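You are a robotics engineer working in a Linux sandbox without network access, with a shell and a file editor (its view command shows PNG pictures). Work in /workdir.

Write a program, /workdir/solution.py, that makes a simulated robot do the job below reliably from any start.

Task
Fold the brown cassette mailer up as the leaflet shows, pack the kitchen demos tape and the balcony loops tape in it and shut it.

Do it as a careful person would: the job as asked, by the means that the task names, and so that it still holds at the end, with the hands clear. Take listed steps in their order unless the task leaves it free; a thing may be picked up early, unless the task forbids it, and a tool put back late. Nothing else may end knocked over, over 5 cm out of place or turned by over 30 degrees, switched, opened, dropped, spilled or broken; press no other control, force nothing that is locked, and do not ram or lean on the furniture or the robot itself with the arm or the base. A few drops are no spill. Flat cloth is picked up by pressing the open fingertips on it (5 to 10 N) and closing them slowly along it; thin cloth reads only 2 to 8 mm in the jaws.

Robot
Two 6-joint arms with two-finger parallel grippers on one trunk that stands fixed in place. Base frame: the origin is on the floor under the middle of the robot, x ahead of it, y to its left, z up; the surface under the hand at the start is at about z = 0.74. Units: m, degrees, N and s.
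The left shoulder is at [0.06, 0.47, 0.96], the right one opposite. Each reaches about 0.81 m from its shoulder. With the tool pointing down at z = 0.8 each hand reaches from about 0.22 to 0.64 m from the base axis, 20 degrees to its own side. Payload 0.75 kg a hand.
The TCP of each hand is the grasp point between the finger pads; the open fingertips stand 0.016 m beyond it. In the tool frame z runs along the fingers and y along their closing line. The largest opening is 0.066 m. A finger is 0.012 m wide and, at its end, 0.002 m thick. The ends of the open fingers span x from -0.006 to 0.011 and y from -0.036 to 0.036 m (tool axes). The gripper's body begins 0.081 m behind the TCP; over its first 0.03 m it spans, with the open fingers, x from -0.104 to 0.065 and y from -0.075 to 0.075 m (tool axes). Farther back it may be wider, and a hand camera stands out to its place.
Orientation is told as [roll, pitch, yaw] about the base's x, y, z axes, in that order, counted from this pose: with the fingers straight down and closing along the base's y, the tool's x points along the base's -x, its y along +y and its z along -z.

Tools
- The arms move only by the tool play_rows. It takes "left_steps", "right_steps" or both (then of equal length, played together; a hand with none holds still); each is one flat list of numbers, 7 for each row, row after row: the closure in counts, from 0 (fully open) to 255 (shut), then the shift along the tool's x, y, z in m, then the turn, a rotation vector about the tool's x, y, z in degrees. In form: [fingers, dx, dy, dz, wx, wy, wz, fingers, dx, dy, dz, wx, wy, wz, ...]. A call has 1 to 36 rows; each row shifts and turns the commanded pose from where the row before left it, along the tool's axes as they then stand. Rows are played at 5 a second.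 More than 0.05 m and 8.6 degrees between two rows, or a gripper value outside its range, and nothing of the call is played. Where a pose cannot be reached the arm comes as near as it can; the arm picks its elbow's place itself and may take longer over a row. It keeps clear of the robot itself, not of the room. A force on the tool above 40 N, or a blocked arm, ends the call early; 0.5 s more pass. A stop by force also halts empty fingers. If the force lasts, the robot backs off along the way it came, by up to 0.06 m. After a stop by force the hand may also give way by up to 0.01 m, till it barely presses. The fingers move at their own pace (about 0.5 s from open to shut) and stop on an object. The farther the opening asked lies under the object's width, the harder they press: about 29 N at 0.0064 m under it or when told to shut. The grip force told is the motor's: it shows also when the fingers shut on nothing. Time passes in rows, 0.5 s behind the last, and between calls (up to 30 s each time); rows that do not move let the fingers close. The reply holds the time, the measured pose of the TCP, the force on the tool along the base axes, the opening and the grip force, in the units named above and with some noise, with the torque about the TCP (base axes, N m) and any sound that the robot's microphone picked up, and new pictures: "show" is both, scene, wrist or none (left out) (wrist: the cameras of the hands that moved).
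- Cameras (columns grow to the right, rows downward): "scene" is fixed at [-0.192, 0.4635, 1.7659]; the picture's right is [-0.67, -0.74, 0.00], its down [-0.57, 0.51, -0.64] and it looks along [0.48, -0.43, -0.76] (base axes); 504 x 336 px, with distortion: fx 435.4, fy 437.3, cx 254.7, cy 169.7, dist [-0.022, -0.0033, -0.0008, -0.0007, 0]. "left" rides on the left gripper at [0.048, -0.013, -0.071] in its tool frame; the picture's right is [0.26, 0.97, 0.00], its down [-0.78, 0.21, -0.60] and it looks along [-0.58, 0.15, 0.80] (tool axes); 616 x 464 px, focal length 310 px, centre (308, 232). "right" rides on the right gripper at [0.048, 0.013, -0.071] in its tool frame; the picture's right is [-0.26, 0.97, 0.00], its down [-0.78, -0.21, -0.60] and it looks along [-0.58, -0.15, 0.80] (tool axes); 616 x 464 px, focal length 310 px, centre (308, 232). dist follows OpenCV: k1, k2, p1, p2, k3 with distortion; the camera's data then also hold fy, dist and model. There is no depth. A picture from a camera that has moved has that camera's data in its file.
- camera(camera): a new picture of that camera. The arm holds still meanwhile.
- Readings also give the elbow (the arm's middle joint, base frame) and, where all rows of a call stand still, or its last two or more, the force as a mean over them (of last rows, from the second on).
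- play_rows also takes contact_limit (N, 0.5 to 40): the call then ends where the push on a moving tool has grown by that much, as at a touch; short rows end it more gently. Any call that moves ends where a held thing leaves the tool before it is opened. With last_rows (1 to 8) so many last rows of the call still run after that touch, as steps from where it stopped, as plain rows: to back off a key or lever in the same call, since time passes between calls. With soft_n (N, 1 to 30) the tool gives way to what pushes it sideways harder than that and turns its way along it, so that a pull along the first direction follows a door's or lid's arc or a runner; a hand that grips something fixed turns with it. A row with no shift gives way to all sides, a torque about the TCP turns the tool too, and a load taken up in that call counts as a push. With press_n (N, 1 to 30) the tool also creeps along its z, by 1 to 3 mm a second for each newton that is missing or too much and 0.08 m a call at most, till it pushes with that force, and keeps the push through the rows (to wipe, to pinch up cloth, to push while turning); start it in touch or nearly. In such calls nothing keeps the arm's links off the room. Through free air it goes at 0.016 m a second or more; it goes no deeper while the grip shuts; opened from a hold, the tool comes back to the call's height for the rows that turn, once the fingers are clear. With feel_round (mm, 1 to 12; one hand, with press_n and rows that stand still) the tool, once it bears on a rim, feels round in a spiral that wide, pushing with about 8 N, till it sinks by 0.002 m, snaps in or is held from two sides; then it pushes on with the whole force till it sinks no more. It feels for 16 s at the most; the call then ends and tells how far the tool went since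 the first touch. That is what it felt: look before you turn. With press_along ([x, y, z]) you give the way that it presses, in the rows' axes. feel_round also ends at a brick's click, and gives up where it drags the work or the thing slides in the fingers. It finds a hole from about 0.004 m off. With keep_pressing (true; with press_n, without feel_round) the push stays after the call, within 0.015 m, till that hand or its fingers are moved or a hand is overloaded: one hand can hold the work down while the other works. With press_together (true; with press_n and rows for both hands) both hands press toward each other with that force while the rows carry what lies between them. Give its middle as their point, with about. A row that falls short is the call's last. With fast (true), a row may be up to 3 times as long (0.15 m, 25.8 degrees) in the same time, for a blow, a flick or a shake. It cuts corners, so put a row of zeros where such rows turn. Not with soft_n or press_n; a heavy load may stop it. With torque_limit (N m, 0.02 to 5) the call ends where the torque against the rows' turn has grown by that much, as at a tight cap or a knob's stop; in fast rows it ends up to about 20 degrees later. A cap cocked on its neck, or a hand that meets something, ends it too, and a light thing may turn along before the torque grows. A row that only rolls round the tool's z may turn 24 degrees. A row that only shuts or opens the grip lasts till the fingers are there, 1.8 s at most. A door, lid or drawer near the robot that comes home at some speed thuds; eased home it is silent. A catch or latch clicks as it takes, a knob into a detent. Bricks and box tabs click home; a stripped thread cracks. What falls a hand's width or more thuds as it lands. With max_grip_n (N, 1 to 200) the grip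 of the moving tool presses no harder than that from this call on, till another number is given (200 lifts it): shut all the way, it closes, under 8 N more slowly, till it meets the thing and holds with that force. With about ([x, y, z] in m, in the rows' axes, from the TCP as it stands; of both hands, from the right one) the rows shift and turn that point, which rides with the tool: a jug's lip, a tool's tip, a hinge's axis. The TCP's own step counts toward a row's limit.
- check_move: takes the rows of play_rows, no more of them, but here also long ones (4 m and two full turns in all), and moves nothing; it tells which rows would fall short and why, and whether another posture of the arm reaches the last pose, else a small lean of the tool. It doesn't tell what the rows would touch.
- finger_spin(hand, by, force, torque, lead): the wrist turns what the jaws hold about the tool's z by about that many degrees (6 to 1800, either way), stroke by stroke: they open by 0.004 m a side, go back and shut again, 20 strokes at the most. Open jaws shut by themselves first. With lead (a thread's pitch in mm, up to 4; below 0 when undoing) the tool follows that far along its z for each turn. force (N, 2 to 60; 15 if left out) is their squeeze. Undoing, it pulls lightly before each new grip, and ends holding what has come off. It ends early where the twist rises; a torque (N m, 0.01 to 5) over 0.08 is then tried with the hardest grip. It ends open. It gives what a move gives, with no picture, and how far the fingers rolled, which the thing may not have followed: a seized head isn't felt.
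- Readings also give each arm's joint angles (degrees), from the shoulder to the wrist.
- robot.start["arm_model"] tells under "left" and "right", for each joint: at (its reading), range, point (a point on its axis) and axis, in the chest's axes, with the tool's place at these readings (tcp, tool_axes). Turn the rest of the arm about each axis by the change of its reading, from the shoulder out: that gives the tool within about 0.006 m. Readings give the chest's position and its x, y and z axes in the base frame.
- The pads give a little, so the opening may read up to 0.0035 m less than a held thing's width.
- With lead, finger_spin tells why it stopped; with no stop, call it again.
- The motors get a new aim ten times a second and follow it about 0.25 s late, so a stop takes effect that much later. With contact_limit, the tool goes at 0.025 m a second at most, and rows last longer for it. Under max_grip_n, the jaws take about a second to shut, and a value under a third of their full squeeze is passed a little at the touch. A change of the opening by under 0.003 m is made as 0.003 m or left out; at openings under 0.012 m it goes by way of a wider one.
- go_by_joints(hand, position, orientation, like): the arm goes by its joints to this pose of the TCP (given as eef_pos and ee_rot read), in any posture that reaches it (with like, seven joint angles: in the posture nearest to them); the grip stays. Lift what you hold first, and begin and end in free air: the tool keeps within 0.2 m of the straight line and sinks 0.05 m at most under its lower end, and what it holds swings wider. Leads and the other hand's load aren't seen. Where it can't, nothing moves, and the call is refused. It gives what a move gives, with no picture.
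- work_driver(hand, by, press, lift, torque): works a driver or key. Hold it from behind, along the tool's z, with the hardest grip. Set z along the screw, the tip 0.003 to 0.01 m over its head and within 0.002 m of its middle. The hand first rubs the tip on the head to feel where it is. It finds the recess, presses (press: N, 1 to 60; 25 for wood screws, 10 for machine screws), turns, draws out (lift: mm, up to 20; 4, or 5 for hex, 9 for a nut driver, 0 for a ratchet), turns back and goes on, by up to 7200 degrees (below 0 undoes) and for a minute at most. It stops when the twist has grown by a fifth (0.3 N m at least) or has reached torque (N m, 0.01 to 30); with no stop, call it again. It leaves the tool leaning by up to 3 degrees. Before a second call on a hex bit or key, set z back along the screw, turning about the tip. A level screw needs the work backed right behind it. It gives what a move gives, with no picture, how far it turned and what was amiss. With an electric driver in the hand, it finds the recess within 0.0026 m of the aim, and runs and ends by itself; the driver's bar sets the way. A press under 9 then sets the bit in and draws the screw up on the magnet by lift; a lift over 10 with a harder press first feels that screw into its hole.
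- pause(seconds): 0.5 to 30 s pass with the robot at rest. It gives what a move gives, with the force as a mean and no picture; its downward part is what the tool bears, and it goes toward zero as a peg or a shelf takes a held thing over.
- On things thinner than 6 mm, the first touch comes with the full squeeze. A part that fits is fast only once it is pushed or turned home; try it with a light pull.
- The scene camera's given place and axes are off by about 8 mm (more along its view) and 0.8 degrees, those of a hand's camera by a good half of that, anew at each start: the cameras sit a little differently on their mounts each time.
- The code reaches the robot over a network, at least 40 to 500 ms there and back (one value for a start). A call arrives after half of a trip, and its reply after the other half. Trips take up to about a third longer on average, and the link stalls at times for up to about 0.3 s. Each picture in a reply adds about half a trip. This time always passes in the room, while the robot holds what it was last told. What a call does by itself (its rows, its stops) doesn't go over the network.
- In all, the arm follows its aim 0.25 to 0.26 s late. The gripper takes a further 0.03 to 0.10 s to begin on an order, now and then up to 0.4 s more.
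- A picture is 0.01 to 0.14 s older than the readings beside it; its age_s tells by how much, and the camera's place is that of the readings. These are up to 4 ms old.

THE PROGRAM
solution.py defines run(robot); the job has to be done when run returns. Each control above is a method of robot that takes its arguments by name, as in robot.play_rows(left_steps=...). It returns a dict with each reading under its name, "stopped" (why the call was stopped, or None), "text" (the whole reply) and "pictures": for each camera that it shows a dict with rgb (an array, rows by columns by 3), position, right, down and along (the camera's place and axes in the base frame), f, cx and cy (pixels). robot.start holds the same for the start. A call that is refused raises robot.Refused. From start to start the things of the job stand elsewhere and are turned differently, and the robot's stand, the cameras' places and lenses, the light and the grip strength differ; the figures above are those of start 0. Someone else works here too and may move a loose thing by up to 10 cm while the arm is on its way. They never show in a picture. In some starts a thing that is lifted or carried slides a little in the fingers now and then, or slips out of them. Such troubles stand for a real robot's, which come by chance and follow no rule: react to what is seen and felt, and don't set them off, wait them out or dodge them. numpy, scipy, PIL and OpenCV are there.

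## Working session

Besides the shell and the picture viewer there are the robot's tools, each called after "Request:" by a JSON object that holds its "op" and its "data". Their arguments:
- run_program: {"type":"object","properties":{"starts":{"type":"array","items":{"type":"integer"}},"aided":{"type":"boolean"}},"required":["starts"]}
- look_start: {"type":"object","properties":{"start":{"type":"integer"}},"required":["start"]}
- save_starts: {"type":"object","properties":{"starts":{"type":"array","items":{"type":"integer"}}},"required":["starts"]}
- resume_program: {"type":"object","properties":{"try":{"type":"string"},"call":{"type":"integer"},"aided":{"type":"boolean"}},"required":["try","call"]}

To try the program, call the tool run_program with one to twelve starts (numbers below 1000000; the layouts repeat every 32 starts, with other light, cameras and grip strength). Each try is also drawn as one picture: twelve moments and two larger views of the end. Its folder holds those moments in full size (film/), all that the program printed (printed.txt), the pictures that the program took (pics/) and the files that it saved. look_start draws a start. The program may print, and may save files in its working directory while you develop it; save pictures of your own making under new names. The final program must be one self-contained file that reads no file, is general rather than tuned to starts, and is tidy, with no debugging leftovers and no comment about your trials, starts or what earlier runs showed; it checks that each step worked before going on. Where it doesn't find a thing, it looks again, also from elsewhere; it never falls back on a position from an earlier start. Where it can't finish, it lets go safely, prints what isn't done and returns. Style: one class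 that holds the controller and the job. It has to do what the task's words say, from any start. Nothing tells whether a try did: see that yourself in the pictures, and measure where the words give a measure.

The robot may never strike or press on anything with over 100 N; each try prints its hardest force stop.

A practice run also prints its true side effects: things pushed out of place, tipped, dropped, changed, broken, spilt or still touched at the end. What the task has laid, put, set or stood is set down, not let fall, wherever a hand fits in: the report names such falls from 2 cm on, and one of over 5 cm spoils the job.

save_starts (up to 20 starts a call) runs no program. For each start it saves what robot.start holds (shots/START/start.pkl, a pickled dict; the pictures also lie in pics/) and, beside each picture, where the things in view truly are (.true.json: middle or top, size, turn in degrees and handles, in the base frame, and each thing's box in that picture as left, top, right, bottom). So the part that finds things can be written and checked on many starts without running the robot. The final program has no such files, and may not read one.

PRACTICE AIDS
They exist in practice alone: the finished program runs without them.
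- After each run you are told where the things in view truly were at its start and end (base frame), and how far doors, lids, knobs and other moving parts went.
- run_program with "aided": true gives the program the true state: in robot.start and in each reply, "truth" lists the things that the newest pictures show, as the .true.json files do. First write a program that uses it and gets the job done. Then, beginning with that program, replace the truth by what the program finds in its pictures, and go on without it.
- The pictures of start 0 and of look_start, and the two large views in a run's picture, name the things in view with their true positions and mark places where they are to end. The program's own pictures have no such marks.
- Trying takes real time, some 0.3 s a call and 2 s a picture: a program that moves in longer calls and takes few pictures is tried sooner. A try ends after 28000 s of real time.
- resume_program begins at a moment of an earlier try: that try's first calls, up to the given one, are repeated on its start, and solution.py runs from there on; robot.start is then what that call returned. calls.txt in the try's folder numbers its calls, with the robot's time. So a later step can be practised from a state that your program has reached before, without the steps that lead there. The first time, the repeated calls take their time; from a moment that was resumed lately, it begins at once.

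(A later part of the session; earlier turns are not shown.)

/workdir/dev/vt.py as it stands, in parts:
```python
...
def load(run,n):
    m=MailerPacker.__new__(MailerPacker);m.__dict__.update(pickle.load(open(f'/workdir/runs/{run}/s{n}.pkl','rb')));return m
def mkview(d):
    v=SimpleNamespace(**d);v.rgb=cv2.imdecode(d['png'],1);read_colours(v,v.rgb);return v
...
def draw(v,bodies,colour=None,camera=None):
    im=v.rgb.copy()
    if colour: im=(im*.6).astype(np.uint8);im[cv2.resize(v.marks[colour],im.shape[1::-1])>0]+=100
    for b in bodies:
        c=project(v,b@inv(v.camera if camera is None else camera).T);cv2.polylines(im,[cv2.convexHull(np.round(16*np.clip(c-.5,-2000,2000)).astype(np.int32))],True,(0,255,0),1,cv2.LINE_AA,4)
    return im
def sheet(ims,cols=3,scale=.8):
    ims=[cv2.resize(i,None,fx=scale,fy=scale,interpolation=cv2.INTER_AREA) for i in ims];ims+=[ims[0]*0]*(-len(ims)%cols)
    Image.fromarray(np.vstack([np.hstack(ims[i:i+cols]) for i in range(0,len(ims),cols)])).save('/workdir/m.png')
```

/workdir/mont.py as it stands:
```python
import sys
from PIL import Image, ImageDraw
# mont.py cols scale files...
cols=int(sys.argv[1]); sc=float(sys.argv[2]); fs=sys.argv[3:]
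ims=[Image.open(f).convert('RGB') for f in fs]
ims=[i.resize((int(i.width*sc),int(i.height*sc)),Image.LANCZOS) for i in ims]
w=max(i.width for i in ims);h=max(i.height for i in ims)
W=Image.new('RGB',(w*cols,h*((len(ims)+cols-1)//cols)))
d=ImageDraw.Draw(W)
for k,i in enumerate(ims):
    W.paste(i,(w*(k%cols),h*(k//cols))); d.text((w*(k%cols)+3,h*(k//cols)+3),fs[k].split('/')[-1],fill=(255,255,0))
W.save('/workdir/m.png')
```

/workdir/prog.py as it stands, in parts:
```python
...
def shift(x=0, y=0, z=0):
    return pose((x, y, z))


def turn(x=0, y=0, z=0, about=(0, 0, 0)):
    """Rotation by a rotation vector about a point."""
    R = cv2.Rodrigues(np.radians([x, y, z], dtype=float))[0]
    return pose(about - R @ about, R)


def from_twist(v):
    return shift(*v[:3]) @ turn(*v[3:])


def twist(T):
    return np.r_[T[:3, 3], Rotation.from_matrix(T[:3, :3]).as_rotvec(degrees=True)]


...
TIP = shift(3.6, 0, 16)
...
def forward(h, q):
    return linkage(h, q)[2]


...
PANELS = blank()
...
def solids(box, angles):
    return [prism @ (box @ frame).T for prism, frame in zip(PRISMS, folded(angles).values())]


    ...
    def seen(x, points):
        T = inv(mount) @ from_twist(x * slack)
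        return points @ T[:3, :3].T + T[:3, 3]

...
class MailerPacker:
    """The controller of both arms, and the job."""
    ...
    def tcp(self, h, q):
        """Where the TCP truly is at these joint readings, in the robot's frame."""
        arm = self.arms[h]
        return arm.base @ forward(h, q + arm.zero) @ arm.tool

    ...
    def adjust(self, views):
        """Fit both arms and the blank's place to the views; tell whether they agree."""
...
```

Request:
{"op": "run_program", "data": {"starts": [5,16,23,7], "aided": true}}

```text
start 5: the program ran to its end; ended at 330 s after 171 calls; force stops 0; side effects: none; picture: runs/052_start5/film.png
truly, at the start (base frame, m): brown cassette mailer middle [0.268, 0.118, 0.742], turned -62.0 degrees; kitchen demos tape middle [0.394, -0.117, 0.785], turned -97.0 degrees; brown cassette mailer inside top [0.271, 0.12, 0.743], turned -62.0 degrees; balcony loops tape middle [0.384, -0.197, 0.784], turned -97.0 degrees; tape stand middle [0.389, -0.157, 0.754], turned -97.0 degrees; brown cassette mailer right inner wall middle [0.351, -0.038, 0.742], turned to -0.1 degrees (shut 90.0, open 0.0); brown cassette mailer lid middle [0.41, 0.194, 0.742], turned to 0.0 degrees (shut 90.0, open 0.0); brown cassette mailer back wall middle [0.34, 0.157, 0.742], turned to -0.1 degrees (shut 90.0, open 0.0); brown cassette mailer right wall top middle [0.336, -0.01, 0.742], turned to -0.1 degrees (shut 90.0, open 0.0); brown cassette mailer left lid wing middle [0.366, 0.277, 0.742], turned to -0.0 degrees (shut 90.0, open 0.0); brown cassette mailer left back ear middle [0.29, 0.247, 0.742], turned to -0.0 degrees (shut 90.0, open 0.0); brown cassette mailer right lid wing middle [0.454, 0.112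, 0.742], turned to -0.0 degrees (shut 90.0, open 0.0); brown cassette mailer right outer wall middle [0.321, 0.019, 0.742], turned to 0.1 degrees (shut 90.0, open 0.0); brown cassette mailer tuck flap middle [0.477, 0.23, 0.742], turned to 0.0 degrees (shut 90.0, open 0.0); brown cassette mailer right front ear middle [0.245, -0.01, 0.742], turned to -0.0 degrees (shut 90.0, open 0.0); brown cassette mailer right back ear middle [0.387, 0.065, 0.742], turned to -0.0 degrees (shut 90.0, open 0.0)
truly, at the end (base frame, m): brown cassette mailer middle [0.312, 0.22, 0.742], turned -74.0 degrees; kitchen demos tape middle [0.394, -0.117, 0.784], turned -97.0 degrees; brown cassette mailer inside top [0.316, 0.221, 0.743], turned -74.0 degrees; balcony loops tape middle [0.384, -0.196, 0.784], turned -97.0 degrees; brown cassette mailer left wall top middle [0.274, 0.359, 0.742], turned to 0.1 degrees (shut 90.0, open 0.0); brown cassette mailer left outer wall middle [0.282, 0.328, 0.742], turned to 0.0 degrees (shut 90.0, open 0.0); brown cassette mailer left inner wall middle [0.265, 0.39, 0.742], turned to 0.0 degrees (shut 90.0, open 0.0); brown cassette mailer left back ear middle [0.362, 0.34, 0.742], turned to 0.1 degrees (shut 90.0, open 0.0); brown cassette mailer right inner wall middle [0.36, 0.05, 0.742], turned to -0.0 degrees (shut 90.0, open 0.0); brown cassette mailer right wall top middle [0.351, 0.08, 0.742], turned to 0.0 degrees (shut 90.0, open 0.0); brown cassette mailer right front ear middle [0.263, 0.099, 0.742], turned to 0.0 degrees (shut 90.0, open 0.0); brown cassette mailer right outer wall middle [0.343, 0.111, 0.742], turned to 0.0 degrees (shut 90.0, open 0.0); brown cassette mailer left front ear middle [0.208, 0.297, 0.742], turned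 to 0.1 degrees (shut 90.0, open 0.0); brown cassette mailer left lid wing middle [0.443, 0.353, 0.742], turned to 0.1 degrees (shut 90.0, open 0.0); brown cassette mailer back wall middle [0.391, 0.242, 0.742], turned to -0.0 degrees (shut 90.0, open 0.0); tape stand middle [0.389, -0.156, 0.753], turned -97.0 degrees
truly, parts that move: brown cassette mailer right inner wall turns from 90 (shut) to 0 (open) degrees: -0.1 at the start, -0.1 to -0 on the way, -0 at the end; brown cassette mailer lid turns from 90 (shut) to 0 (open) degrees: 0 at the start, 0 to 0 on the way, 0 at the end; brown cassette mailer back wall turns from 90 (shut) to 0 (open) degrees: -0.1 at the start, -0.1 to -0 on the way, -0 at the end; brown cassette mailer right wall top turns from 90 (shut) to 0 (open) degrees: -0.1 at the start, -0.1 to 0.1 on the way, 0 at the end; brown cassette mailer left lid wing turns from 90 (shut) to 0 (open) degrees: -0 at the start, -0 to 0.1 on the way, 0.1 at the end; brown cassette mailer left back ear turns from 90 (shut) to 0 (open) degrees: -0 at the start, -0 to 0.1 on the way, 0.1 at the end; brown cassette mailer right lid wing turns from 90 (shut) to 0 (open) degrees: -0 at the start, -0 to -0 on the way, -0 at the end; brown cassette mailer right outer wall turns from 90 (shut) to 0 (open) degrees: 0.1 at the start, 0 to 0.1 on the way, 0 at the end
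46 CAL True good [8, 9] misfit 0.87 cpu 4 [-0.7  0.1 -0.1  0.4  0.9 -1.2] [-0.3  0.7 -0.5  0.1  0.8 -2.1]
50 t104 box 268,118,29 e[ 0.  -0.4  0.7] q0.88 c0 
62 t129 box 266,199,25 e[-0.7 -0.3  0.3] q0.89 c0 ba=-0/0 lbe=0/0
73 t151 box 307,215,19 e[-0.2  0.4  0.7] q0.94 c0 ba=-0/0 lbe=-0/0
85 t173 box 311,217,18 e[-0.6  0.1  0.6] q0.94 c0 ba=-0/0 lbe=0/0
97 t195 box 311,218,17 e[-0.2  0.3  0.3] q0.94 c0 ba=-0/0 lbe=-0/0
108 t216 box 311,219,17 e[-0.1 -0.3  0.1] q0.94 c0 ba=-0/0 lbe=0/0
121 t239 box 310,219,17 e[-0.6  0.5  0.7] q0.94 c0 ba=-0/0 lbe=-0/0
132 t260 box 310,219,17 e[-0.7  0.6  0.6] q0.95 c0 ba=-0/0 lbe=0/0
146 t284 box 310,220,16 e[-0.8 -0.1  0.5] q0.94 c0 ba=-0/-0 lbe=0/0
160 t309 box 311,220,16 e[-0.5 -0.1  0.4] q0.94 c0 ba=-0/0 lbe=0/0
171 t330 box 312,220,16 e[0.  0.1 0. ] q0.95 c0 ba=-0/-0 lbe=0/0
Stopped: it did not work in several tries. Not done: back wall up, front wall up, left ears in, right ears in, right side wall rolled, left side wall rolled, kitchen demos tape packed, balcony loops tape packed, tuck flap bent, left wing bent, right wing bent, lid shut.

start 16: the program ran to its end; ended at 291 s after 169 calls; force stops 0; side effects: none; picture: runs/052_start16/film.png
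truly, at the start (base frame, m): brown cassette mailer middle [0.265, 0.158, 0.742], turned -114.0 degrees; kitchen demos tape middle [0.382, -0.051, 0.785], turned -81.0 degrees; brown cassette mailer inside top [0.269, 0.156, 0.743], turned -114.0 degrees; balcony loops tape middle [0.395, -0.13, 0.784], turned -81.0 degrees; tape stand middle [0.388, -0.09, 0.754], turned -81.0 degrees; brown cassette mailer right lid wing middle [0.376, 0.007, 0.741], turned to -0.0 degrees (shut 90.0, open 0.0); brown cassette mailer right back ear middle [0.297, 0.031, 0.742], turned to 0.0 degrees (shut 90.0, open 0.0); brown cassette mailer lid middle [0.413, 0.093, 0.742], turned to -0.0 degrees (shut 90.0, open 0.0); brown cassette mailer right wall top middle [0.207, 0.025, 0.742], turned to -0.0 degrees (shut 90.0, open 0.0); brown cassette mailer right inner wall middle [0.194, -0.004, 0.742], turned to -0.0 degrees (shut 90.0, open 0.0); brown cassette mailer right outer wall middle [0.22, 0.055, 0.742], turned to 0.0 degrees (shut 90.0, open 0.0); brown cassette mailer back wall middle [0.34, 0.125, 0.742], turned to -0.0 degrees (shut 90.0, open 0.0); brown cassette mailer tuck flap middle [0.483, 0.062, 0.742], turned to 0.0 degrees (shut 90.0, open 0.0); brown cassette mailer left back ear middle [0.38, 0.22, 0.742], turned to -0.0 degrees (shut 90.0, open 0.0); brown cassette mailer left outer wall middle [0.31, 0.261, 0.742], turned to 0.0 degrees (shut 90.0, open 0.0); brown cassette mailer front wall middle [0.191, 0.19, 0.742], turned to -0.0 degrees (shut 90.0, open 0.0)
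truly, at the end (base frame, m): brown cassette mailer middle [0.289, 0.221, 0.742], turned -100.0 degrees; kitchen demos tape middle [0.382, -0.05, 0.784], turned -81.0 degrees; brown cassette mailer inside top [0.292, 0.22, 0.743], turned -100.0 degrees; balcony loops tape middle [0.395, -0.129, 0.784], turned -81.0 degrees; brown cassette mailer left wall top middle [0.314, 0.363, 0.742], turned to 0.1 degrees (shut 90.0, open 0.0); brown cassette mailer left outer wall middle [0.308, 0.331, 0.742], turned to 0.1 degrees (shut 90.0, open 0.0); brown cassette mailer left inner wall middle [0.32, 0.394, 0.742], turned to 0.0 degrees (shut 90.0, open 0.0); brown cassette mailer right inner wall middle [0.257, 0.047, 0.742], turned to -0.0 degrees (shut 90.0, open 0.0); brown cassette mailer left front ear middle [0.228, 0.336, 0.742], turned to 0.1 degrees (shut 90.0, open 0.0); brown cassette mailer right wall top middle [0.263, 0.078, 0.742], turned to 0.0 degrees (shut 90.0, open 0.0); brown cassette mailer left back ear middle [0.386, 0.308, 0.742], turned to 0.1 degrees (shut 90.0, open 0.0); brown cassette mailer right outer wall middle [0.269, 0.11, 0.742], turned to 0.0 degrees (shut 90.0, open 0.0); tape stand middle [0.388, -0.09, 0.753], turned -81.0 degrees; brown cassette mailer right back ear middle [0.349, 0.105, 0.742], turned to 0.1 degrees (shut 90.0, open 0.0); brown cassette mailer front wall middle [0.209, 0.235, 0.742], turned to 0.1 degrees (shut 90.0, open 0.0); brown cassette mailer right front ear middle [0.191, 0.134, 0.742], turned to -0.0 degrees (shut 90.0, open 0.0)
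truly, parts that move: brown cassette mailer right lid wing turns from 90 (shut) to 0 (open) degrees: -0 at the start, -0 to -0 on the way, 0 at the end; brown cassette mailer right back ear turns from 90 (shut) to 0 (open) degrees: 0 at the start, 0 to 0.1 on the way, 0.1 at the end; brown cassette mailer lid turns from 90 (shut) to 0 (open) degrees: -0 at the start, -0 to -0 on the way, 0 at the end; brown cassette mailer right wall top turns from 90 (shut) to 0 (open) degrees: -0 at the start, -0 to -0 on the way, 0 at the end; brown cassette mailer right inner wall turns from 90 (shut) to 0 (open) degrees: -0 at the start, -0 to -0 on the way, -0 at the end; brown cassette mailer right outer wall turns from 90 (shut) to 0 (open) degrees: 0 at the start, 0 to 0.1 on the way, 0 at the end; brown cassette mailer back wall turns from 90 (shut) to 0 (open) degrees: -0 at the start, -0 to -0 on the way, 0 at the end; brown cassette mailer tuck flap turns from 90 (shut) to 0 (open) degrees: 0 at the start, 0 to 0 on the way, 0 at the end
48 CAL True good [9, 10] misfit 0.85 cpu 5 [-1.2 -0.2 -0.2  4.6 -2.4  0.4] [-0.4  0.5 -0.5  0.5 -1.6  2.6]
52 t100 box 275,155,-24 e[10.6  1.7  0.2] q0.88 c0 
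63 t118 box 272,206,-26 e[10.   1.1 -0.5] q0.90 c0 ba=-0 lbe=0/0
74 t137 box 283,214,-19 e[10.5  0.1 -0.1] q0.99 c0 ba=-0 lbe=-0/0
85 t156 box 285,216,-17 e[10.6 -0.2 -0.1] q0.99 c0 ba=-0 lbe=-0/0
97 t175 box 284,218,-16 e[10.8 -0.4 -0.1] q1.00 c0 ba=-0 lbe=-0/0
108 t194 box 296,217,-15 e[10.  -0.2  0.3] q0.98 c0 ba=-0 lbe=-0/0
120 t213 box 295,217,-13 e[10.1 -0.2 -0.2] q0.99 c0 ba=-0 lbe=-0/0
131 t232 box 295,217,-13 e[10.3 -0.6  0.3] q0.99 c0 ba=-0 lbe=-0/0
143 t251 box 295,218,-12 e[10.1 -0.8 -0.1] q0.99 c0 ba=-0 lbe=-0/0
157 t272 box 298,217,-11 e[ 9.7 -1.1  0.2] q0.99 c0 ba=-0 lbe=-0/0
169 t291 box 298,217,-10 e[ 9.9 -2.  -0.2] q0.99 c0 ba=-0 lbe=-0/0
Stopped: it did not work in several tries. Not done: back wall up, front wall up, left ears in, right ears in, right side wall rolled, left side wall rolled, kitchen demos tape packed, balcony loops tape packed, tuck flap bent, left wing bent, right wing bent, lid shut.

start 23: the program ran to its end; ended at 309 s after 163 calls; force stops 0; side effects: none; picture: runs/052_start23/film.png
truly, at the start (base frame, m): brown cassette mailer middle [0.376, 0.086, 0.742], turned -119.0 degrees; kitchen demos tape middle [0.315, -0.143, 0.785], turned -67.0 degrees; brown cassette mailer inside top [0.38, 0.084, 0.743], turned -119.0 degrees; balcony loops tape middle [0.347, -0.216, 0.784], turned -67.0 degrees; tape stand middle [0.331, -0.179, 0.754], turned -67.0 degrees; blue synth plug middle [0.52, -0.306, 0.747], turned -90.0 degrees; blue synth plug middle [0.52, -0.331, 0.747], turned -90.0 degrees; brown cassette mailer front wall middle [0.305, 0.126, 0.742], turned to -0.0 degrees (shut 90.0, open 0.0); green synth plug middle [0.52, -0.352, 0.747], turned -90.0 degrees; green synth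 plug middle [0.52, -0.377, 0.747], turned -90.0 degrees; brown cassette mailer left front ear middle [0.357, 0.215, 0.742], turned to -0.0 degrees (shut 90.0, open 0.0); brown cassette mailer right lid wing middle [0.471, -0.075, 0.742], turned to 0.0 degrees (shut 90.0, open 0.0); brown cassette mailer right front ear middle [0.256, 0.035, 0.742], turned to -0.0 degrees (shut 90.0, open 0.0); white synth plug middle [0.52, -0.398, 0.747], turned -90.0 degrees; brown cassette mailer left outer wall middle [0.431, 0.184, 0.742], turned to -0.0 degrees (shut 90.0, open 0.0); brown cassette mailer right outer wall middle [0.321, -0.012, 0.742], turned to 0.0 degrees (shut 90.0, open 0.0)
truly, at the end (base frame, m): brown cassette mailer middle [0.301, 0.214, 0.741], turned -115.0 degrees; kitchen demos tape middle [0.315, -0.142, 0.784], turned -66.0 degrees; brown cassette mailer inside top [0.305, 0.212, 0.743], turned -115.0 degrees; balcony loops tape middle [0.346, -0.215, 0.784], turned -67.0 degrees; brown cassette mailer left front ear middle [0.272, 0.341, 0.742], turned to 0.1 degrees (shut 90.0, open 0.0); brown cassette mailer left outer wall middle [0.348, 0.316, 0.742], turned to 0.0 degrees (shut 90.0, open 0.0); brown cassette mailer left wall top middle [0.362, 0.346, 0.742], turned to 0.0 degrees (shut 90.0, open 0.0); brown cassette mailer left inner wall middle [0.375, 0.374, 0.742], turned to 0.0 degrees (shut 90.0, open 0.0); brown cassette mailer right inner wall middle [0.228, 0.053, 0.742], turned to -0.0 degrees (shut 90.0, open 0.0); brown cassette mailer right back ear middle [0.331, 0.087, 0.742], turned to 0.0 degrees (shut 90.0, open 0.0); brown cassette mailer right wall top middle [0.241, 0.082, 0.742], turned to 0.0 degrees (shut 90.0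, open 0.0); brown cassette mailer front wall middle [0.228, 0.248, 0.742], turned to 0.1 degrees (shut 90.0, open 0.0); brown cassette mailer right outer wall middle [0.255, 0.112, 0.742], turned to 0.0 degrees (shut 90.0, open 0.0); brown cassette mailer right lid wing middle [0.41, 0.062, 0.742], turned to 0.0 degrees (shut 90.0, open 0.0); brown cassette mailer left back ear middle [0.417, 0.274, 0.742], turned to 0.1 degrees (shut 90.0, open 0.0); tape stand middle [0.331, -0.179, 0.753], turned -67.0 degrees
truly, parts that move: brown cassette mailer front wall turns from 90 (shut) to 0 (open) degrees: -0 at the start, -0 to 0.1 on the way, 0.1 at the end; brown cassette mailer left front ear turns from 90 (shut) to 0 (open) degrees: -0 at the start, -0 to 0.1 on the way, 0.1 at the end; brown cassette mailer right lid wing turns from 90 (shut) to 0 (open) degrees: 0 at the start, 0 to 0 on the way, 0 at the end; brown cassette mailer right front ear turns from 90 (shut) to 0 (open) degrees: -0 at the start, -0 to -0 on the way, 0 at the end; brown cassette mailer left outer wall turns from 90 (shut) to 0 (open) degrees: -0 at the start, -0 to -0 on the way, 0 at the end; brown cassette mailer right outer wall turns from 90 (shut) to 0 (open) degrees: 0 at the start, 0 to 0 on the way, 0 at the end; brown cassette mailer left wall top turns from 90 (shut) to 0 (open) degrees: 0 at the start, 0 to 0 on the way, 0 at the end; brown cassette mailer left inner wall turns from 90 (shut) to 0 (open) degrees: 0 at the start, 0 to 0 on the way, 0 at the end
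48 CAL True good [10, 10] misfit 0.90 cpu 4 [ 1.3  0.1 -0.3 -2.6 -0.6  1. ] [-0.8  0.  -0.4  2.   0.7  0.4]
52 t105 box 377,86,-30 e[ 1.1  0.8 -0.8] q0.97 c0 
63 t126 box 319,201,-29 e[ 1.5  0.5 -0.3] q0.99 c0 ba=-0 lbe=0/0
73 t145 box 310,210,-28 e[ 1.9  1.2 -0.6] q0.97 c0 ba=-0 lbe=0/0
84 t166 box 308,211,-27 e[ 1.2  1.2 -0.2] q0.98 c0 ba=-0 lbe=0/0
97 t188 box 306,212,-26 e[ 1.9  1.  -0.3] q0.98 c0 ba=-0 lbe=0/0
108 t208 box 305,213,-25 e[ 1.5  1.4 -0.2] q0.98 c0 ba=-0 lbe=0/0
119 t228 box 305,213,-25 e[ 1.4  0.7 -0.2] q0.98 c0 ba=-0 lbe=0/0
130 t249 box 304,214,-25 e[ 1.9  1.5 -0.1] q0.98 c0 ba=-0 lbe=0/0
141 t269 box 304,214,-25 e[ 1.6  0.6 -0.1] q0.97 c0 ba=-0 lbe=0/0
152 t289 box 304,214,-25 e[ 1.5  0.6 -0. ] q0.98 c0 ba=-0 lbe=0/0
163 t309 box 303,214,-25 e[2.1 1.3 0. ] q0.97 c0 ba=-0 lbe=0/0
Stopped: it did not work in several tries. Not done: back wall up, front wall up, left ears in, right ears in, right side wall rolled, left side wall rolled, kitchen demos tape packed, balcony loops tape packed, tuck flap bent, left wing bent, right wing bent, lid shut.

start 7: the program ran to its end; ended at 1633 s after 580 calls; force stops 0; side effects: none; picture: runs/052_start7/film.png
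truly, at the start (base frame, m): brown cassette mailer middle [0.391, 0.049, 0.741], turned -68.0 degrees; kitchen demos tape middle [0.401, -0.226, 0.784], turned -93.0 degrees; brown cassette mailer inside top [0.395, 0.05, 0.743], turned -68.0 degrees; balcony loops tape middle [0.397, -0.306, 0.784], turned -93.0 degrees; brown cassette mailer left outer wall middle [0.35, 0.153, 0.741], turned to -0.0 degrees (shut 90.0, open 0.0); brown cassette mailer left front ear middle [0.279, 0.115, 0.741], turned to -0.0 degrees (shut 90.0, open 0.0); brown cassette mailer front wall middle [0.316, 0.019, 0.741], turned to 0.0 degrees (shut 90.0, open 0.0); brown cassette mailer left wall top middle [0.338, 0.183, 0.741], turned to 0.0 degrees (shut 90.0, open 0.0); brown cassette mailer left back ear middle [0.428, 0.174, 0.741], turned to 0.0 degrees (shut 90.0, open 0.0); brown cassette mailer left inner wall middle [0.326, 0.213, 0.741], turned to 0.0 degrees (shut 90.0, open 0.0); brown cassette mailer back wall middle [0.467, 0.079, 0.741], turned to -0.0 degrees (shut 90.0, open 0.0); tape stand middle [0.399, -0.266, 0.753], turned -93.0 degrees; brown cassette mailer right front ear middle [0.354, -0.076, 0.741], turned to -0.0 degrees (shut 90.0, open 0.0); brown cassette mailer right outer wall middle [0.432, -0.056, 0.741], turned to -0.0 degrees (shut 90.0, open 0.0); brown cassette mailer left lid wing middle [0.507, 0.195, 0.741], turned to 0.0 degrees (shut 90.0, open 0.0); brown cassette mailer right back ear middle [0.503, -0.018, 0.741], turned to 0.0 degrees (shut 90.0, open 0.0)
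truly, at the end (base frame, m): brown cassette mailer middle [0.355, 0.113, 0.741], turned -107.0 degrees; kitchen demos tape middle [0.401, -0.226, 0.784], turned -93.0 degrees; brown cassette mailer inside top [0.359, 0.111, 0.743], turned -107.0 degrees; balcony loops tape middle [0.397, -0.306, 0.784], turned -93.0 degrees; brown cassette mailer tuck flap middle [0.41, 0.096, 0.927], turned to -0.0 degrees (shut 90.0, open 0.0); brown cassette mailer right lid wing middle [0.38, 0.007, 0.851], turned to 0.0 degrees (shut 90.0, open 0.0); brown cassette mailer left lid wing middle [0.435, 0.185, 0.851], turned to 0.2 degrees (shut 90.0, open 0.0); brown cassette mailer lid middle [0.408, 0.096, 0.85], turned to -0.2 degrees (shut 90.0, open 0.0); brown cassette mailer right wall top middle [0.331, 0.036, 0.8], turned to 87.3 degrees (shut 90.0, open 0.0); brown cassette mailer left front ear middle [0.351, 0.2, 0.769], turned to 83.0 degrees (shut 90.0, open 0.0); brown cassette mailer left inner wall middle [0.405, 0.273, 0.769], turned to 0.4 degrees (shut 90.0, open 0.0); brown cassette mailer right outer wall middle [0.33, 0.033, 0.771], turned to 89.5 degrees (shut 90.0, open 0.0); brown cassette mailer right back ear middle [0.36, 0.027, 0.77], turned to 89.4 degrees (shut 90.0, open 0.0); brown cassette mailer right inner wall middle [0.333, 0.04, 0.771], turned to 92.0 degrees (shut 90.0, open 0.0); brown cassette mailer left back ear middle [0.41, 0.186, 0.77], turned to 72.5 degrees (shut 90.0, open 0.0); brown cassette mailer left wall top middle [0.397, 0.25, 0.749], turned to 35.4 degrees (shut 90.0, open 0.0)
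truly, parts that move: brown cassette mailer left outer wall turns from 90 (shut) to 0 (open) degrees: -0 at the start, -0 to 23.6 on the way, 4.8 at the end; brown cassette mailer left front ear turns from 90 (shut) to 0 (open) degrees: -0 at the start, -20.3 to 145.8 on the way, 83 at the end; brown cassette mailer front wall turns from 90 (shut) to 0 (open) degrees: 0 at the start, 0 to 132.8 on the way, 90.5 at the end; brown cassette mailer left wall top turns from 90 (shut) to 0 (open) degrees: 0 at the start, 0 to 66.2 on the way, 35.4 at the end; brown cassette mailer left back ear turns from 90 (shut) to 0 (open) degrees: 0 at the start, -22.2 to 126.5 on the way, 72.5 at the end; brown cassette mailer left inner wall turns from 90 (shut) to 0 (open) degrees: 0 at the start, -0.3 to 12 on the way, 0.4 at the end; brown cassette mailer back wall turns from 90 (shut) to 0 (open) degrees: -0 at the start, -0.1 to 132.9 on the way, 88.7 at the end; brown cassette mailer right front ear turns from 90 (shut) to 0 (open) degrees: -0 at the start, -0 to 139.4 on the way, 89.5 at the end
18 box 418,222,-13 e[-0.6  0.8 -0.5] q0.94 c0 ba=77/76 lbe=-1/-2
140 t349 box 417,223,-12 e[-1.8  1.3 -0.7] q0.94 c0 fr=-0 lfe=8/8
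153 t379 box 417,220,-10 e[-1.5  1.2 -0.3] q0.94 c0 fr=-0 lfe=28/28
169 t453 box 346,193,-7 e[-1.5  1.4 -0.7] q0.95 c0 fr=80 lfe=-0/-0
200 t581 box 347,192,-7 e[-1.   0.5  0.1] q0.94 c0 fr=79 ba=65 lfe=88/88 lbe=83/74
231 t716 box 346,193,-7 e[-1.3  1.4 -0.2] q0.96 c1 fr=80/79 ba=62/62 lbe=83/74 rfe=84/83 rbe=79/78
258 t811 box 338,125,-5 e[-1.2  1.8 -0. ] q0.85 c1 lbe=82/73 lo=0/10 ro=49/51 rt=30/28 ri=-1/1
  273 heard click, click
291 t902 box 332,121,-7 e[-2.4  1.7 -0. ] q0.81 c1 lfe=88/83 lbe=82/67 lo=0/9 ro=92/90 rt=77/91 ri=88/88
Setback: the left hand does not hold the side wall: it is 1.8 mm open
321 t977 box 358,115,-14 e[-2.5  0.8 -0.2] q0.92 c1 lbe=83/71 lo=7 lt=27 li=7/-0 rt=78/90
Setback: the left hand does not hold the side wall: it is 1.8 mm open
348 t1048 box 357,117,-18 e[-2.8  1.5 -0.2] q0.90 c1 lbe=83/71 lo=7 lt=21 li=14/0 rt=78/89
Setback: the left hand does not hold the side wall: it is 1.8 mm open
378 t1122 box 360,114,-14 e[-2.   1.4  0.1] q0.91 c1 lbe=83/72 lo=7 lt=20 li=14/0 rt=78/88
Setback: the left hand does not hold the side wall: it is 1.8 mm open
407 t1195 box 358,118,-17 e[-2.8  1.  -0.3] q0.89 c1 lbe=83/72 lo=7 lt=22 li=13/0 rt=78/88
Setback: the left hand does not hold the side wall: it is 1.8 mm open
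434 t1266 box 359,113,-14 e[-2.4  0.5  0.1] q0.90 c1 lbe=83/72 lo=7 lt=25 li=8/0 rt=78/88
Setback: the left hand does not hold the side wall: it is 1.8 mm open
463 t1339 box 350,118,-24 e[-2.6 -0.4 -1.2] q0.87 c1 lfe=89/81 lbe=83/72 lo=6 lt=24 li=13/0 rt=78/88
Setback: the left hand does not hold the side wall: it is 1.8 mm open
490 t1410 box 356,113,-15 e[-1.9  1.6 -0.3] q0.89 c1 lbe=83/72 lo=6 lt=18 li=17/1 rt=78/88
Setback: the left hand does not hold the side wall: it is 1.8 mm open
520 t1485 box 353,113,-17 e[-2.8  1.  -0.2] q0.88 c1 lfe=89/83 lbe=84/72 lo=6 lt=20 li=15/0 rt=78/88
Setback: the left hand does not hold the side wall: it is 1.8 mm open
550 t1559 box 353,113,-16 e[-2.1  0.9 -0.2] q0.89 c1 lbe=84/72 lo=5 lt=21 li=17/0 rt=78/87
Setback: the left hand does not hold the side wall: it is 1.8 mm open
580 t1633 box 353,114,-17 e[-2.3  0.8 -0.5] q0.88 c1 lfe=89/83 lbe=84/72 lo=5 lt=26 li=10/0 rt=78/87
Stopped: it did not work in several tries. Not done: left side wall rolled, kitchen demos tape packed, balcony loops tape packed, tuck flap bent, left wing bent, right wing bent, lid shut.
```

```bash
cd /workdir; head -12 runs/052_start7/printed.txt; ls runs/052_start7/pics | grep png | sed -n '48,56p' | tr '\n' ' '; ls runs/052_start7/film; python3 mont.py 3 0.8 $(ls runs/052_start7/pics/*.png | sed -n '49,54p')
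```

```text
48 CAL True good [10, 10] misfit 0.82 cpu 6 [ 0.   0.4 -0.7  0.4  0.7  3.6] [-1.1 -0.  -0.4  3.4  1.4 -0.8]
52 t120 box 390,49,21 e[-0.9  0.2 -0.6] q0.98 c0 
66 t152 box 313,189,15 e[-0.7  1.1 -0.8] q0.92 c0 ba=-0/-0 lbe=-0/0
78 t176 box 314,212,5 e[-1.2  1.5 -0.5] q0.95 c0 ba=-0/-0 lbe=0/0
94 t210 box 314,211,5 e[-1.4  1.1 -0.2] q0.93 c0 ba=-0/0 lbe=12/12
109 t243 box 314,206,5 e[-1.2  1.9 -0.1] q0.94 c0 ba=-0/0 lbe=31/31
126 t318 box 418,222,-13 e[-0.6  0.8 -0.5] q0.94 c0 ba=77/76 lbe=-1/-2
140 t349 box 417,223,-12 e[-1.8  1.3 -0.7] q0.94 c0 fr=-0 lfe=8/8
153 t379 box 417,220,-10 e[-1.5  1.2 -0.3] q0.94 c0 fr=-0 lfe=28/28
169 t453 box 346,193,-7 e[-1.5  1.4 -0.7] q0.95 c0 fr=80 lfe=-0/-0
200 t581 box 347,192,-7 e[-1.   0.5  0.1] q0.94 c0 fr=79 ba=65 lfe=88/88 lbe=83/74
231 t716 box 346,193,-7 e[-1.3  1.4 -0.2] q0.96 c1 fr=80/79 ba=62/62 lbe=83/74 rfe=84/83 rbe=79/78
303_left.png 304_right.png 338_left.png 339_right.png 370_left.png 371_right.png 398_left.png 399_right.png 429_left.png 00_0s.png
01_34s.png
02_91s.png
03_141s.png
04_206s.png
05_313s.png
06_513s.png
07_783s.png
08_975s.png
09_1142s.png
10_1409s.png
11_1633s.png
```

View /workdir/m.png

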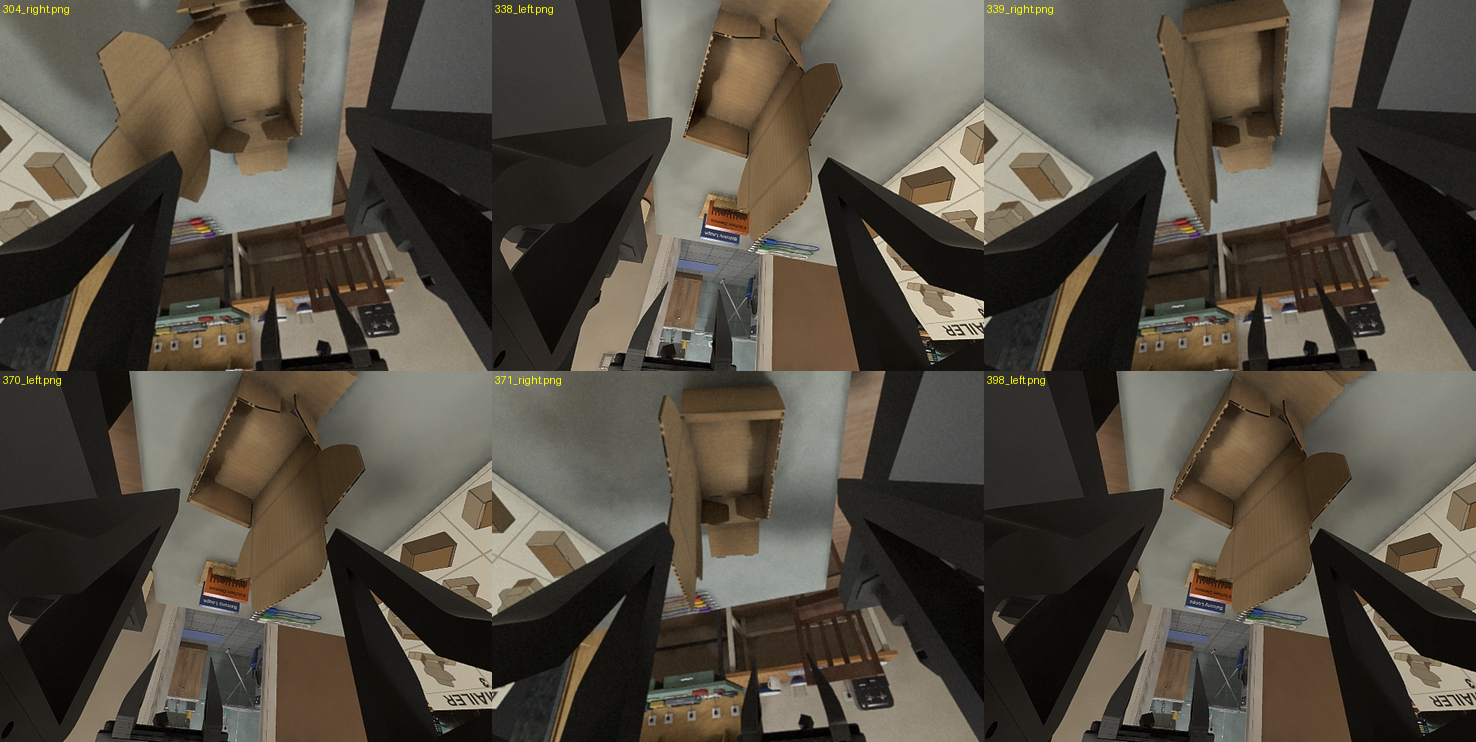

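```bash
cd /workdir; cat > dev/u4.py <<'E'
from vt import *
def cal(run):
    prior,seen,(B,A)=pickle.load(open(sorted(glob.glob(f'/workdir/runs/{run}/cal*.pkl'))[-1],'rb'))
    m=MailerPacker.__new__(MailerPacker);m.box,m.arms=pickle.loads(prior);m.angles=dict.fromkeys(PANELS,0.)
    return m,[mkview(d) for d in seen],B
if __name__=='__main__':
    m,views,B=cal(sys.argv[1]);print(twist(inv(B)@m.box));m.adjust(views);print(twist(inv(B)@m.box),m.misfit)
    for h,a in m.arms.items(): print(h,np.degrees(a.zero),twist(a.tool),twist(a.base))
    ims=[]
    for v in views:
        if hasattr(v,'seen'):
            C=m.tcp(v.hand,v.joints)@m.arms[v.hand].mount;print(v.hand,np.degrees(v.joints).round(),twist(inv(m.box@v.seen)@C),'raw',((B@v.seen@inv(m.arms[v.hand].mount)@TIP)-forward(v.hand,v.joints)@TIP)[:3,3])
            ims.append(draw(v,solids(np.eye(4),m.angles),camera=v.seen))
        else: ims.append(v.rgb)
    sheet(ims,5,.5)
E
python3 dev/u4.py 052_start16
```

```text
[  3.5 -12.7   0.    0.    0.    4. ]
[10.1  1.   0.   0.   0.   0.2] 0.8481594984024206
left [-1.2 -0.2 -0.2  4.6 -2.4  0.4] [-0.2  0.1  0.4  0.1 -0.1 -0. ] [ 0.   1.1 -1.2  0.   0.   0. ]
right [-0.4  0.5 -0.5  0.5 -1.6  2.6] [ 0.2  0.2 -0.   0.  -0.2  0. ] [-0.  -1.1 -0.3  0.   0.   0. ]
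left [ 56.  15. 105.  -0.  60.  71.] [ 1.2 -1.1  0.2 -0.1 -0.3 -0. ] raw [-7.6 -8.6  2.1]
left [ 45. -20. 140.   7.  29.  39.] [ 0.6 -0.2 -0.1 -0.1 -0.1 -0. ] raw [-1.9 -3.1  7.1]
left [ 24.   8. 124.  41.  57. -27.] [-1.8  0.9 -0.   0.2  0.3  0. ] raw [ 7.1 -3.1  4. ]
left [ 63.  12.  97. -14.  76.  22.] [ 0.1  0.9 -0.7  0.1 -0.1  0. ] raw [-13.6  -7.1  -4.3]
left [ 46. -20. 140.  -6.  36. -20.] [-0.8  0.6 -0.9  0.1  0.1  0.2] raw [-5.2 -5.5  2.9]
left [ 34.  12. 110.  18.  66. -65.] [-0.1  0.3 -0.6  0.2 -0.   0.1] raw [-1.  -9.8  3.1]
left [ -26.  -20.  136.   34.   78. -148.] [-0.1  1.   0.2 -0.1  0.1  0. ] raw [10.   4.2  5.5]
left [  32.  -25.  140.   13.   43. -136.] [ 0.3  0.1 -0.   0.1 -0.  -0.1] raw [-1.8 -4.5  6.4]
left [  23.   18.   95.   20.   76. -164.] [-1.7  0.2  0.5  0.1  0.3  0.1] raw [ 1.6 -8.4  5.7]
right [ 70.  22.  87. -15.  41.  79.] [ 0.8  1.7 -0.6  0.2 -0.1  0. ] raw [-6.2  8.6 -0.6]
right [56. 34. 81. 37. 53. 11.] [-1.8 -1.4  0.1 -0.2  0.3  0.1] raw [-0.2  7.2  0.5]
right [ 71.  23.  88. -18.  50.  10.] [-0.5 -0.3  1.1  0.   0.1  0. ] raw [-7.3  8.   0.3]
right [ 60.  48.  48.  18.  83. -33.] [-1.2 -1.4  0.8 -0.2  0.2 -0.1] raw [-4.2  7.5 -0.4]
right [ 41. -11. 129.  36.  40. -92.] [ 0.4 -0.2 -0.1 -0.1 -0.   0.1] raw [-1.   4.1  1.7]
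right [ 67.  13.  98.  -8.  45. -89.] [-0.4  0.7 -1.2  0.1  0.1 -0.1] raw [-5.3  8.4 -0.4]
right [  50.   51.   38.   21.   90. -130.] [-1.3  1.5 -1.   0.3  0.2  0. ] raw [-3.2  5.2 -3.4]
right [  37.    4.  123.   53.   40. -151.] [ 2.4  0.7  0.8  0.  -0.3 -0. ] raw [2. 2. 0.]
right [ 55.  -7. 125.  10.  30. -52.] [ 0.1  0.   0.5  0.  -0.1  0. ] raw [-3.9  6.1  2.8]
right [ 54.  14. 109.  38.  33. -34.] [-0.   0.3  1.2  0.1  0.  -0. ] raw [-1.6  4.3  0.9]
```

View /workdir/m.png

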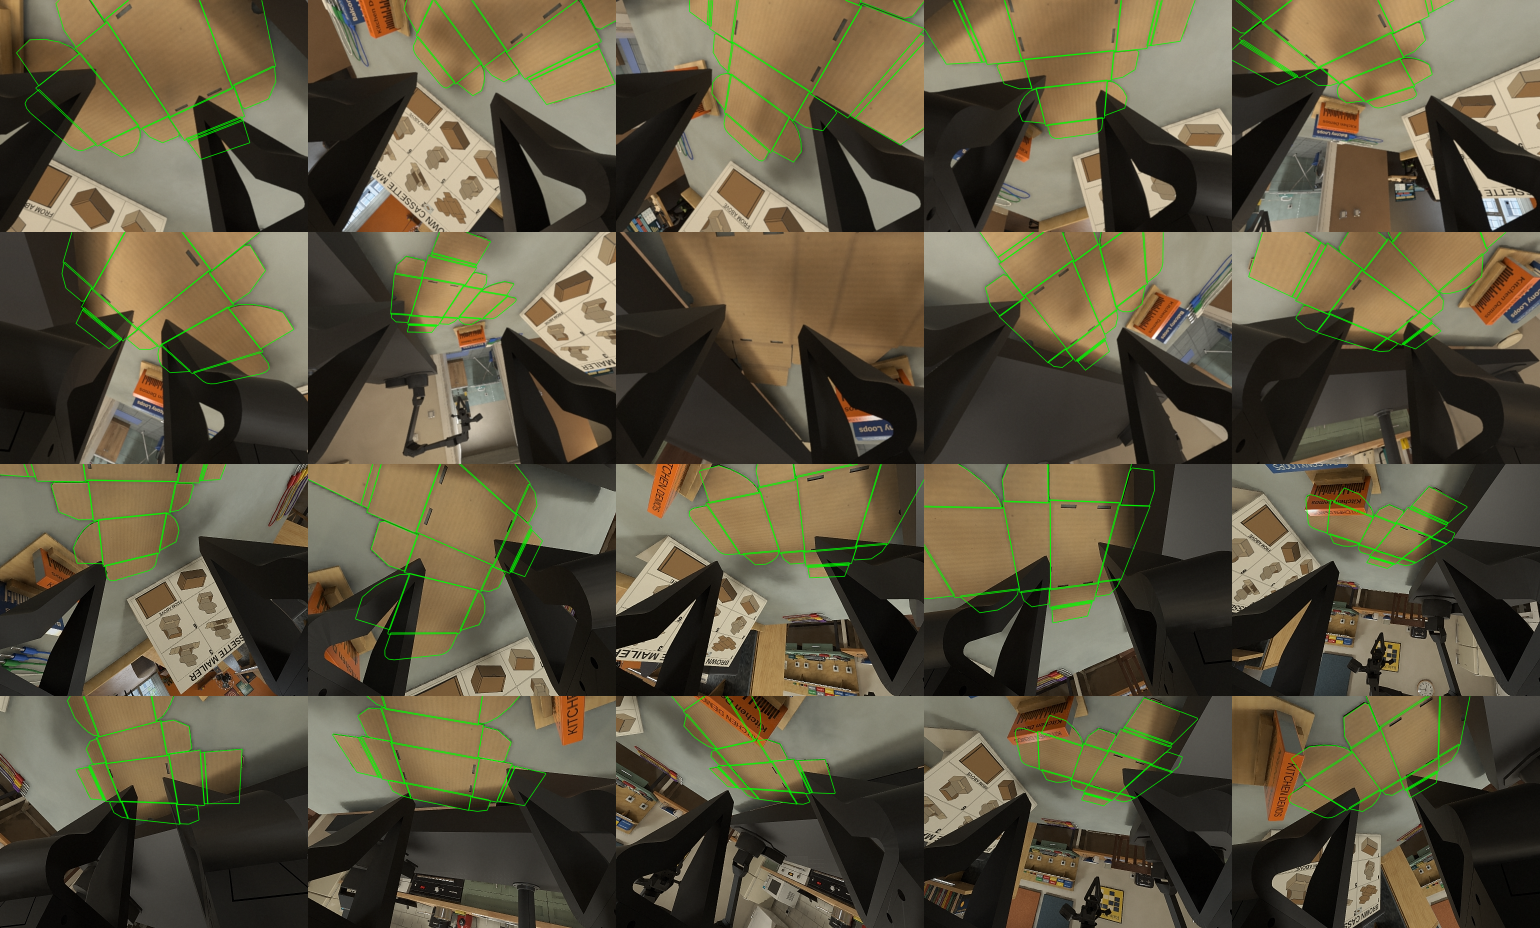

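```bash
cd /workdir; cat > dev/u5.py <<'E'
from u4 import *
import os
np.set_printoptions(precision=2)
def data(run):
    f=f'/workdir/dev/cal_{run}.pkl'
    if not os.path.exists(f):
        m,views,B=cal(run);m.adjust(views);pickle.dump((m.arms,[SimpleNamespace(hand=v.hand,joints=v.joints,seen=v.seen,weight=v.weight) for v in views if hasattr(v,'seen')],B),open(f,'wb'))
    m=MailerPacker.__new__(MailerPacker);m.arms,good,B=pickle.load(open(f,'rb'));return m,good,B
def fit(m,good,B,slack):
    def apply(x):
        x=x*slack
        for arm,part in zip(m.arms.values(),(x[:15],x[15:30])): arm.zero,arm.tool,arm.base=np.radians(part[:6]),from_twist(part[6:12]),shift(*part[12:])
        m.box=B@shift(*x[30:32])@turn(z=x[32])
    def res(x):
        apply(x);return np.concatenate([v.weight@twist(inv(m.box@v.seen)@m.tcp(v.hand,v.joints)@m.arms[v.hand].mount) for v in good]+[x])
    r=least_squares(res,np.zeros(33),loss='soft_l1',f_scale=2);apply(r.x);return r.x*slack,2*r.cost,np.sqrt(np.mean(r.fun[:-33]**2))
if __name__=='__main__':
  for run in('051_start2','052_start5','052_start16','052_start23','052_start7'):
    m,good,B=data(run)
    for bs in([50,50,20],[.4,.4,.4]):
        x,c,mis=fit(m,good,B,np.r_[np.tile([3]*6+[3]*3+[.17]*3+[2,2,1],2),bs]);print(run,'%.0f %.2f'%(c,mis),x[30:]);print('   ',x[:15]);print('   ',x[15:30])
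E
python3 dev/u5.py
```

```text
051_start2 106 0.98 [1.05 0.83 0.26]
    [-0.98  0.22 -0.14  1.89  0.6   1.18 -0.03  0.17  0.06  0.02 -0.26 -0.    0.02 -0.66  0.16]
    [-0.09  0.27 -0.22  0.38 -0.32  0.83  0.12 -0.22  0.27 -0.   -0.25  0.   -0.03  0.65  0.13]
051_start2 107 0.98 [0.07 0.04 0.19]
    [-0.9   0.21 -0.13  1.89  0.6   1.2  -0.03  0.15  0.07  0.02 -0.26 -0.   -0.42 -0.99  0.17]
    [-0.13  0.25 -0.2   0.38 -0.33  0.85  0.11 -0.19  0.28  0.   -0.25  0.   -1.45  0.17  0.12]
052_start5 71 0.87 [-0.25  0.94  0.64]
    [-0.69  0.14 -0.06  0.45  0.87 -1.18  0.07 -0.35  1.01 -0.01 -0.1   0.    0.01 -2.12 -0.33]
    [-0.27  0.7  -0.45  0.12  0.76 -2.11  0.36 -0.06 -0.14  0.02 -0.11 -0.01 -0.01  2.12  0.32]
052_start5 73 0.87 [-0.02  0.03  0.52]
    [-0.59  0.15 -0.08  0.45  0.87 -1.2   0.08 -0.31  1.03 -0.01 -0.1   0.    1.21 -2.43 -0.32]
    [-0.39  0.69 -0.44  0.12  0.76 -2.1   0.36 -0.05 -0.15  0.02 -0.11 -0.01 -0.51  1.88  0.3 ]
052_start16 81 0.85 [10.12  1.01  0.19]
    [-1.15 -0.2  -0.15  4.59 -2.43  0.38 -0.22  0.06  0.35  0.1  -0.15 -0.    0.01  1.09 -1.21]
    [-0.44  0.51 -0.52  0.47 -1.59  2.56  0.24  0.16 -0.04  0.04 -0.22  0.01 -0.02 -1.08 -0.34]
052_start16 105 0.85 [0.28 0.03 0.7 ]
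    [ -1.6   -0.24  -0.09   4.6   -2.45   0.43  -0.24  -0.04   0.26   0.09  -0.15  -0.   -11.64   2.46  -1.31]
    [ 0.14  0.48 -0.49  0.46 -1.59  2.63  0.18  0.27  0.01  0.06 -0.21  0.01 -3.14 -0.09 -0.32]
052_start23 91 0.90 [ 1.69  0.42 -0.77]
    [ 1.28  0.08 -0.32 -2.61 -0.6   1.03 -0.45 -0.15  1.77  0.08  0.06 -0.   -0.06 -0.27 -0.69]
    [-0.79  0.01 -0.36  1.98  0.66  0.45 -0.19  0.52 -0.32 -0.08 -0.13  0.    0.05  0.27 -1.22]
052_start23 94 0.91 [ 0.07  0.05 -0.63]
    [ 1.19  0.06 -0.3  -2.6  -0.61  1.07 -0.48 -0.19  1.81  0.08  0.06 -0.   -2.24 -0.33 -0.68]
    [-0.65  0.01 -0.36  1.98  0.66  0.45 -0.18  0.53 -0.33 -0.08 -0.13  0.   -0.18 -0.01 -1.22]
052_start7 78 0.82 [-0.64  0.92 -0.63]
    [ 0.03  0.37 -0.7   0.35  0.7   3.6   0.05 -0.07  0.36  0.02 -0.19 -0.01 -0.03  0.77 -0.88]
    [-1.13 -0.   -0.35  3.41  1.41 -0.79  0.06  0.48 -0.24 -0.09 -0.17 -0.    0.03 -0.77 -0.91]
052_start7 81 0.82 [-0.04  0.07 -0.59]
    [-0.    0.37 -0.71  0.35  0.7   3.6   0.04 -0.07  0.38  0.02 -0.19 -0.01  0.56  0.03 -0.88]
    [-1.12  0.02 -0.37  3.41  1.41 -0.81  0.08  0.45 -0.3  -0.09 -0.18 -0.    1.04 -1.37 -0.88]
```

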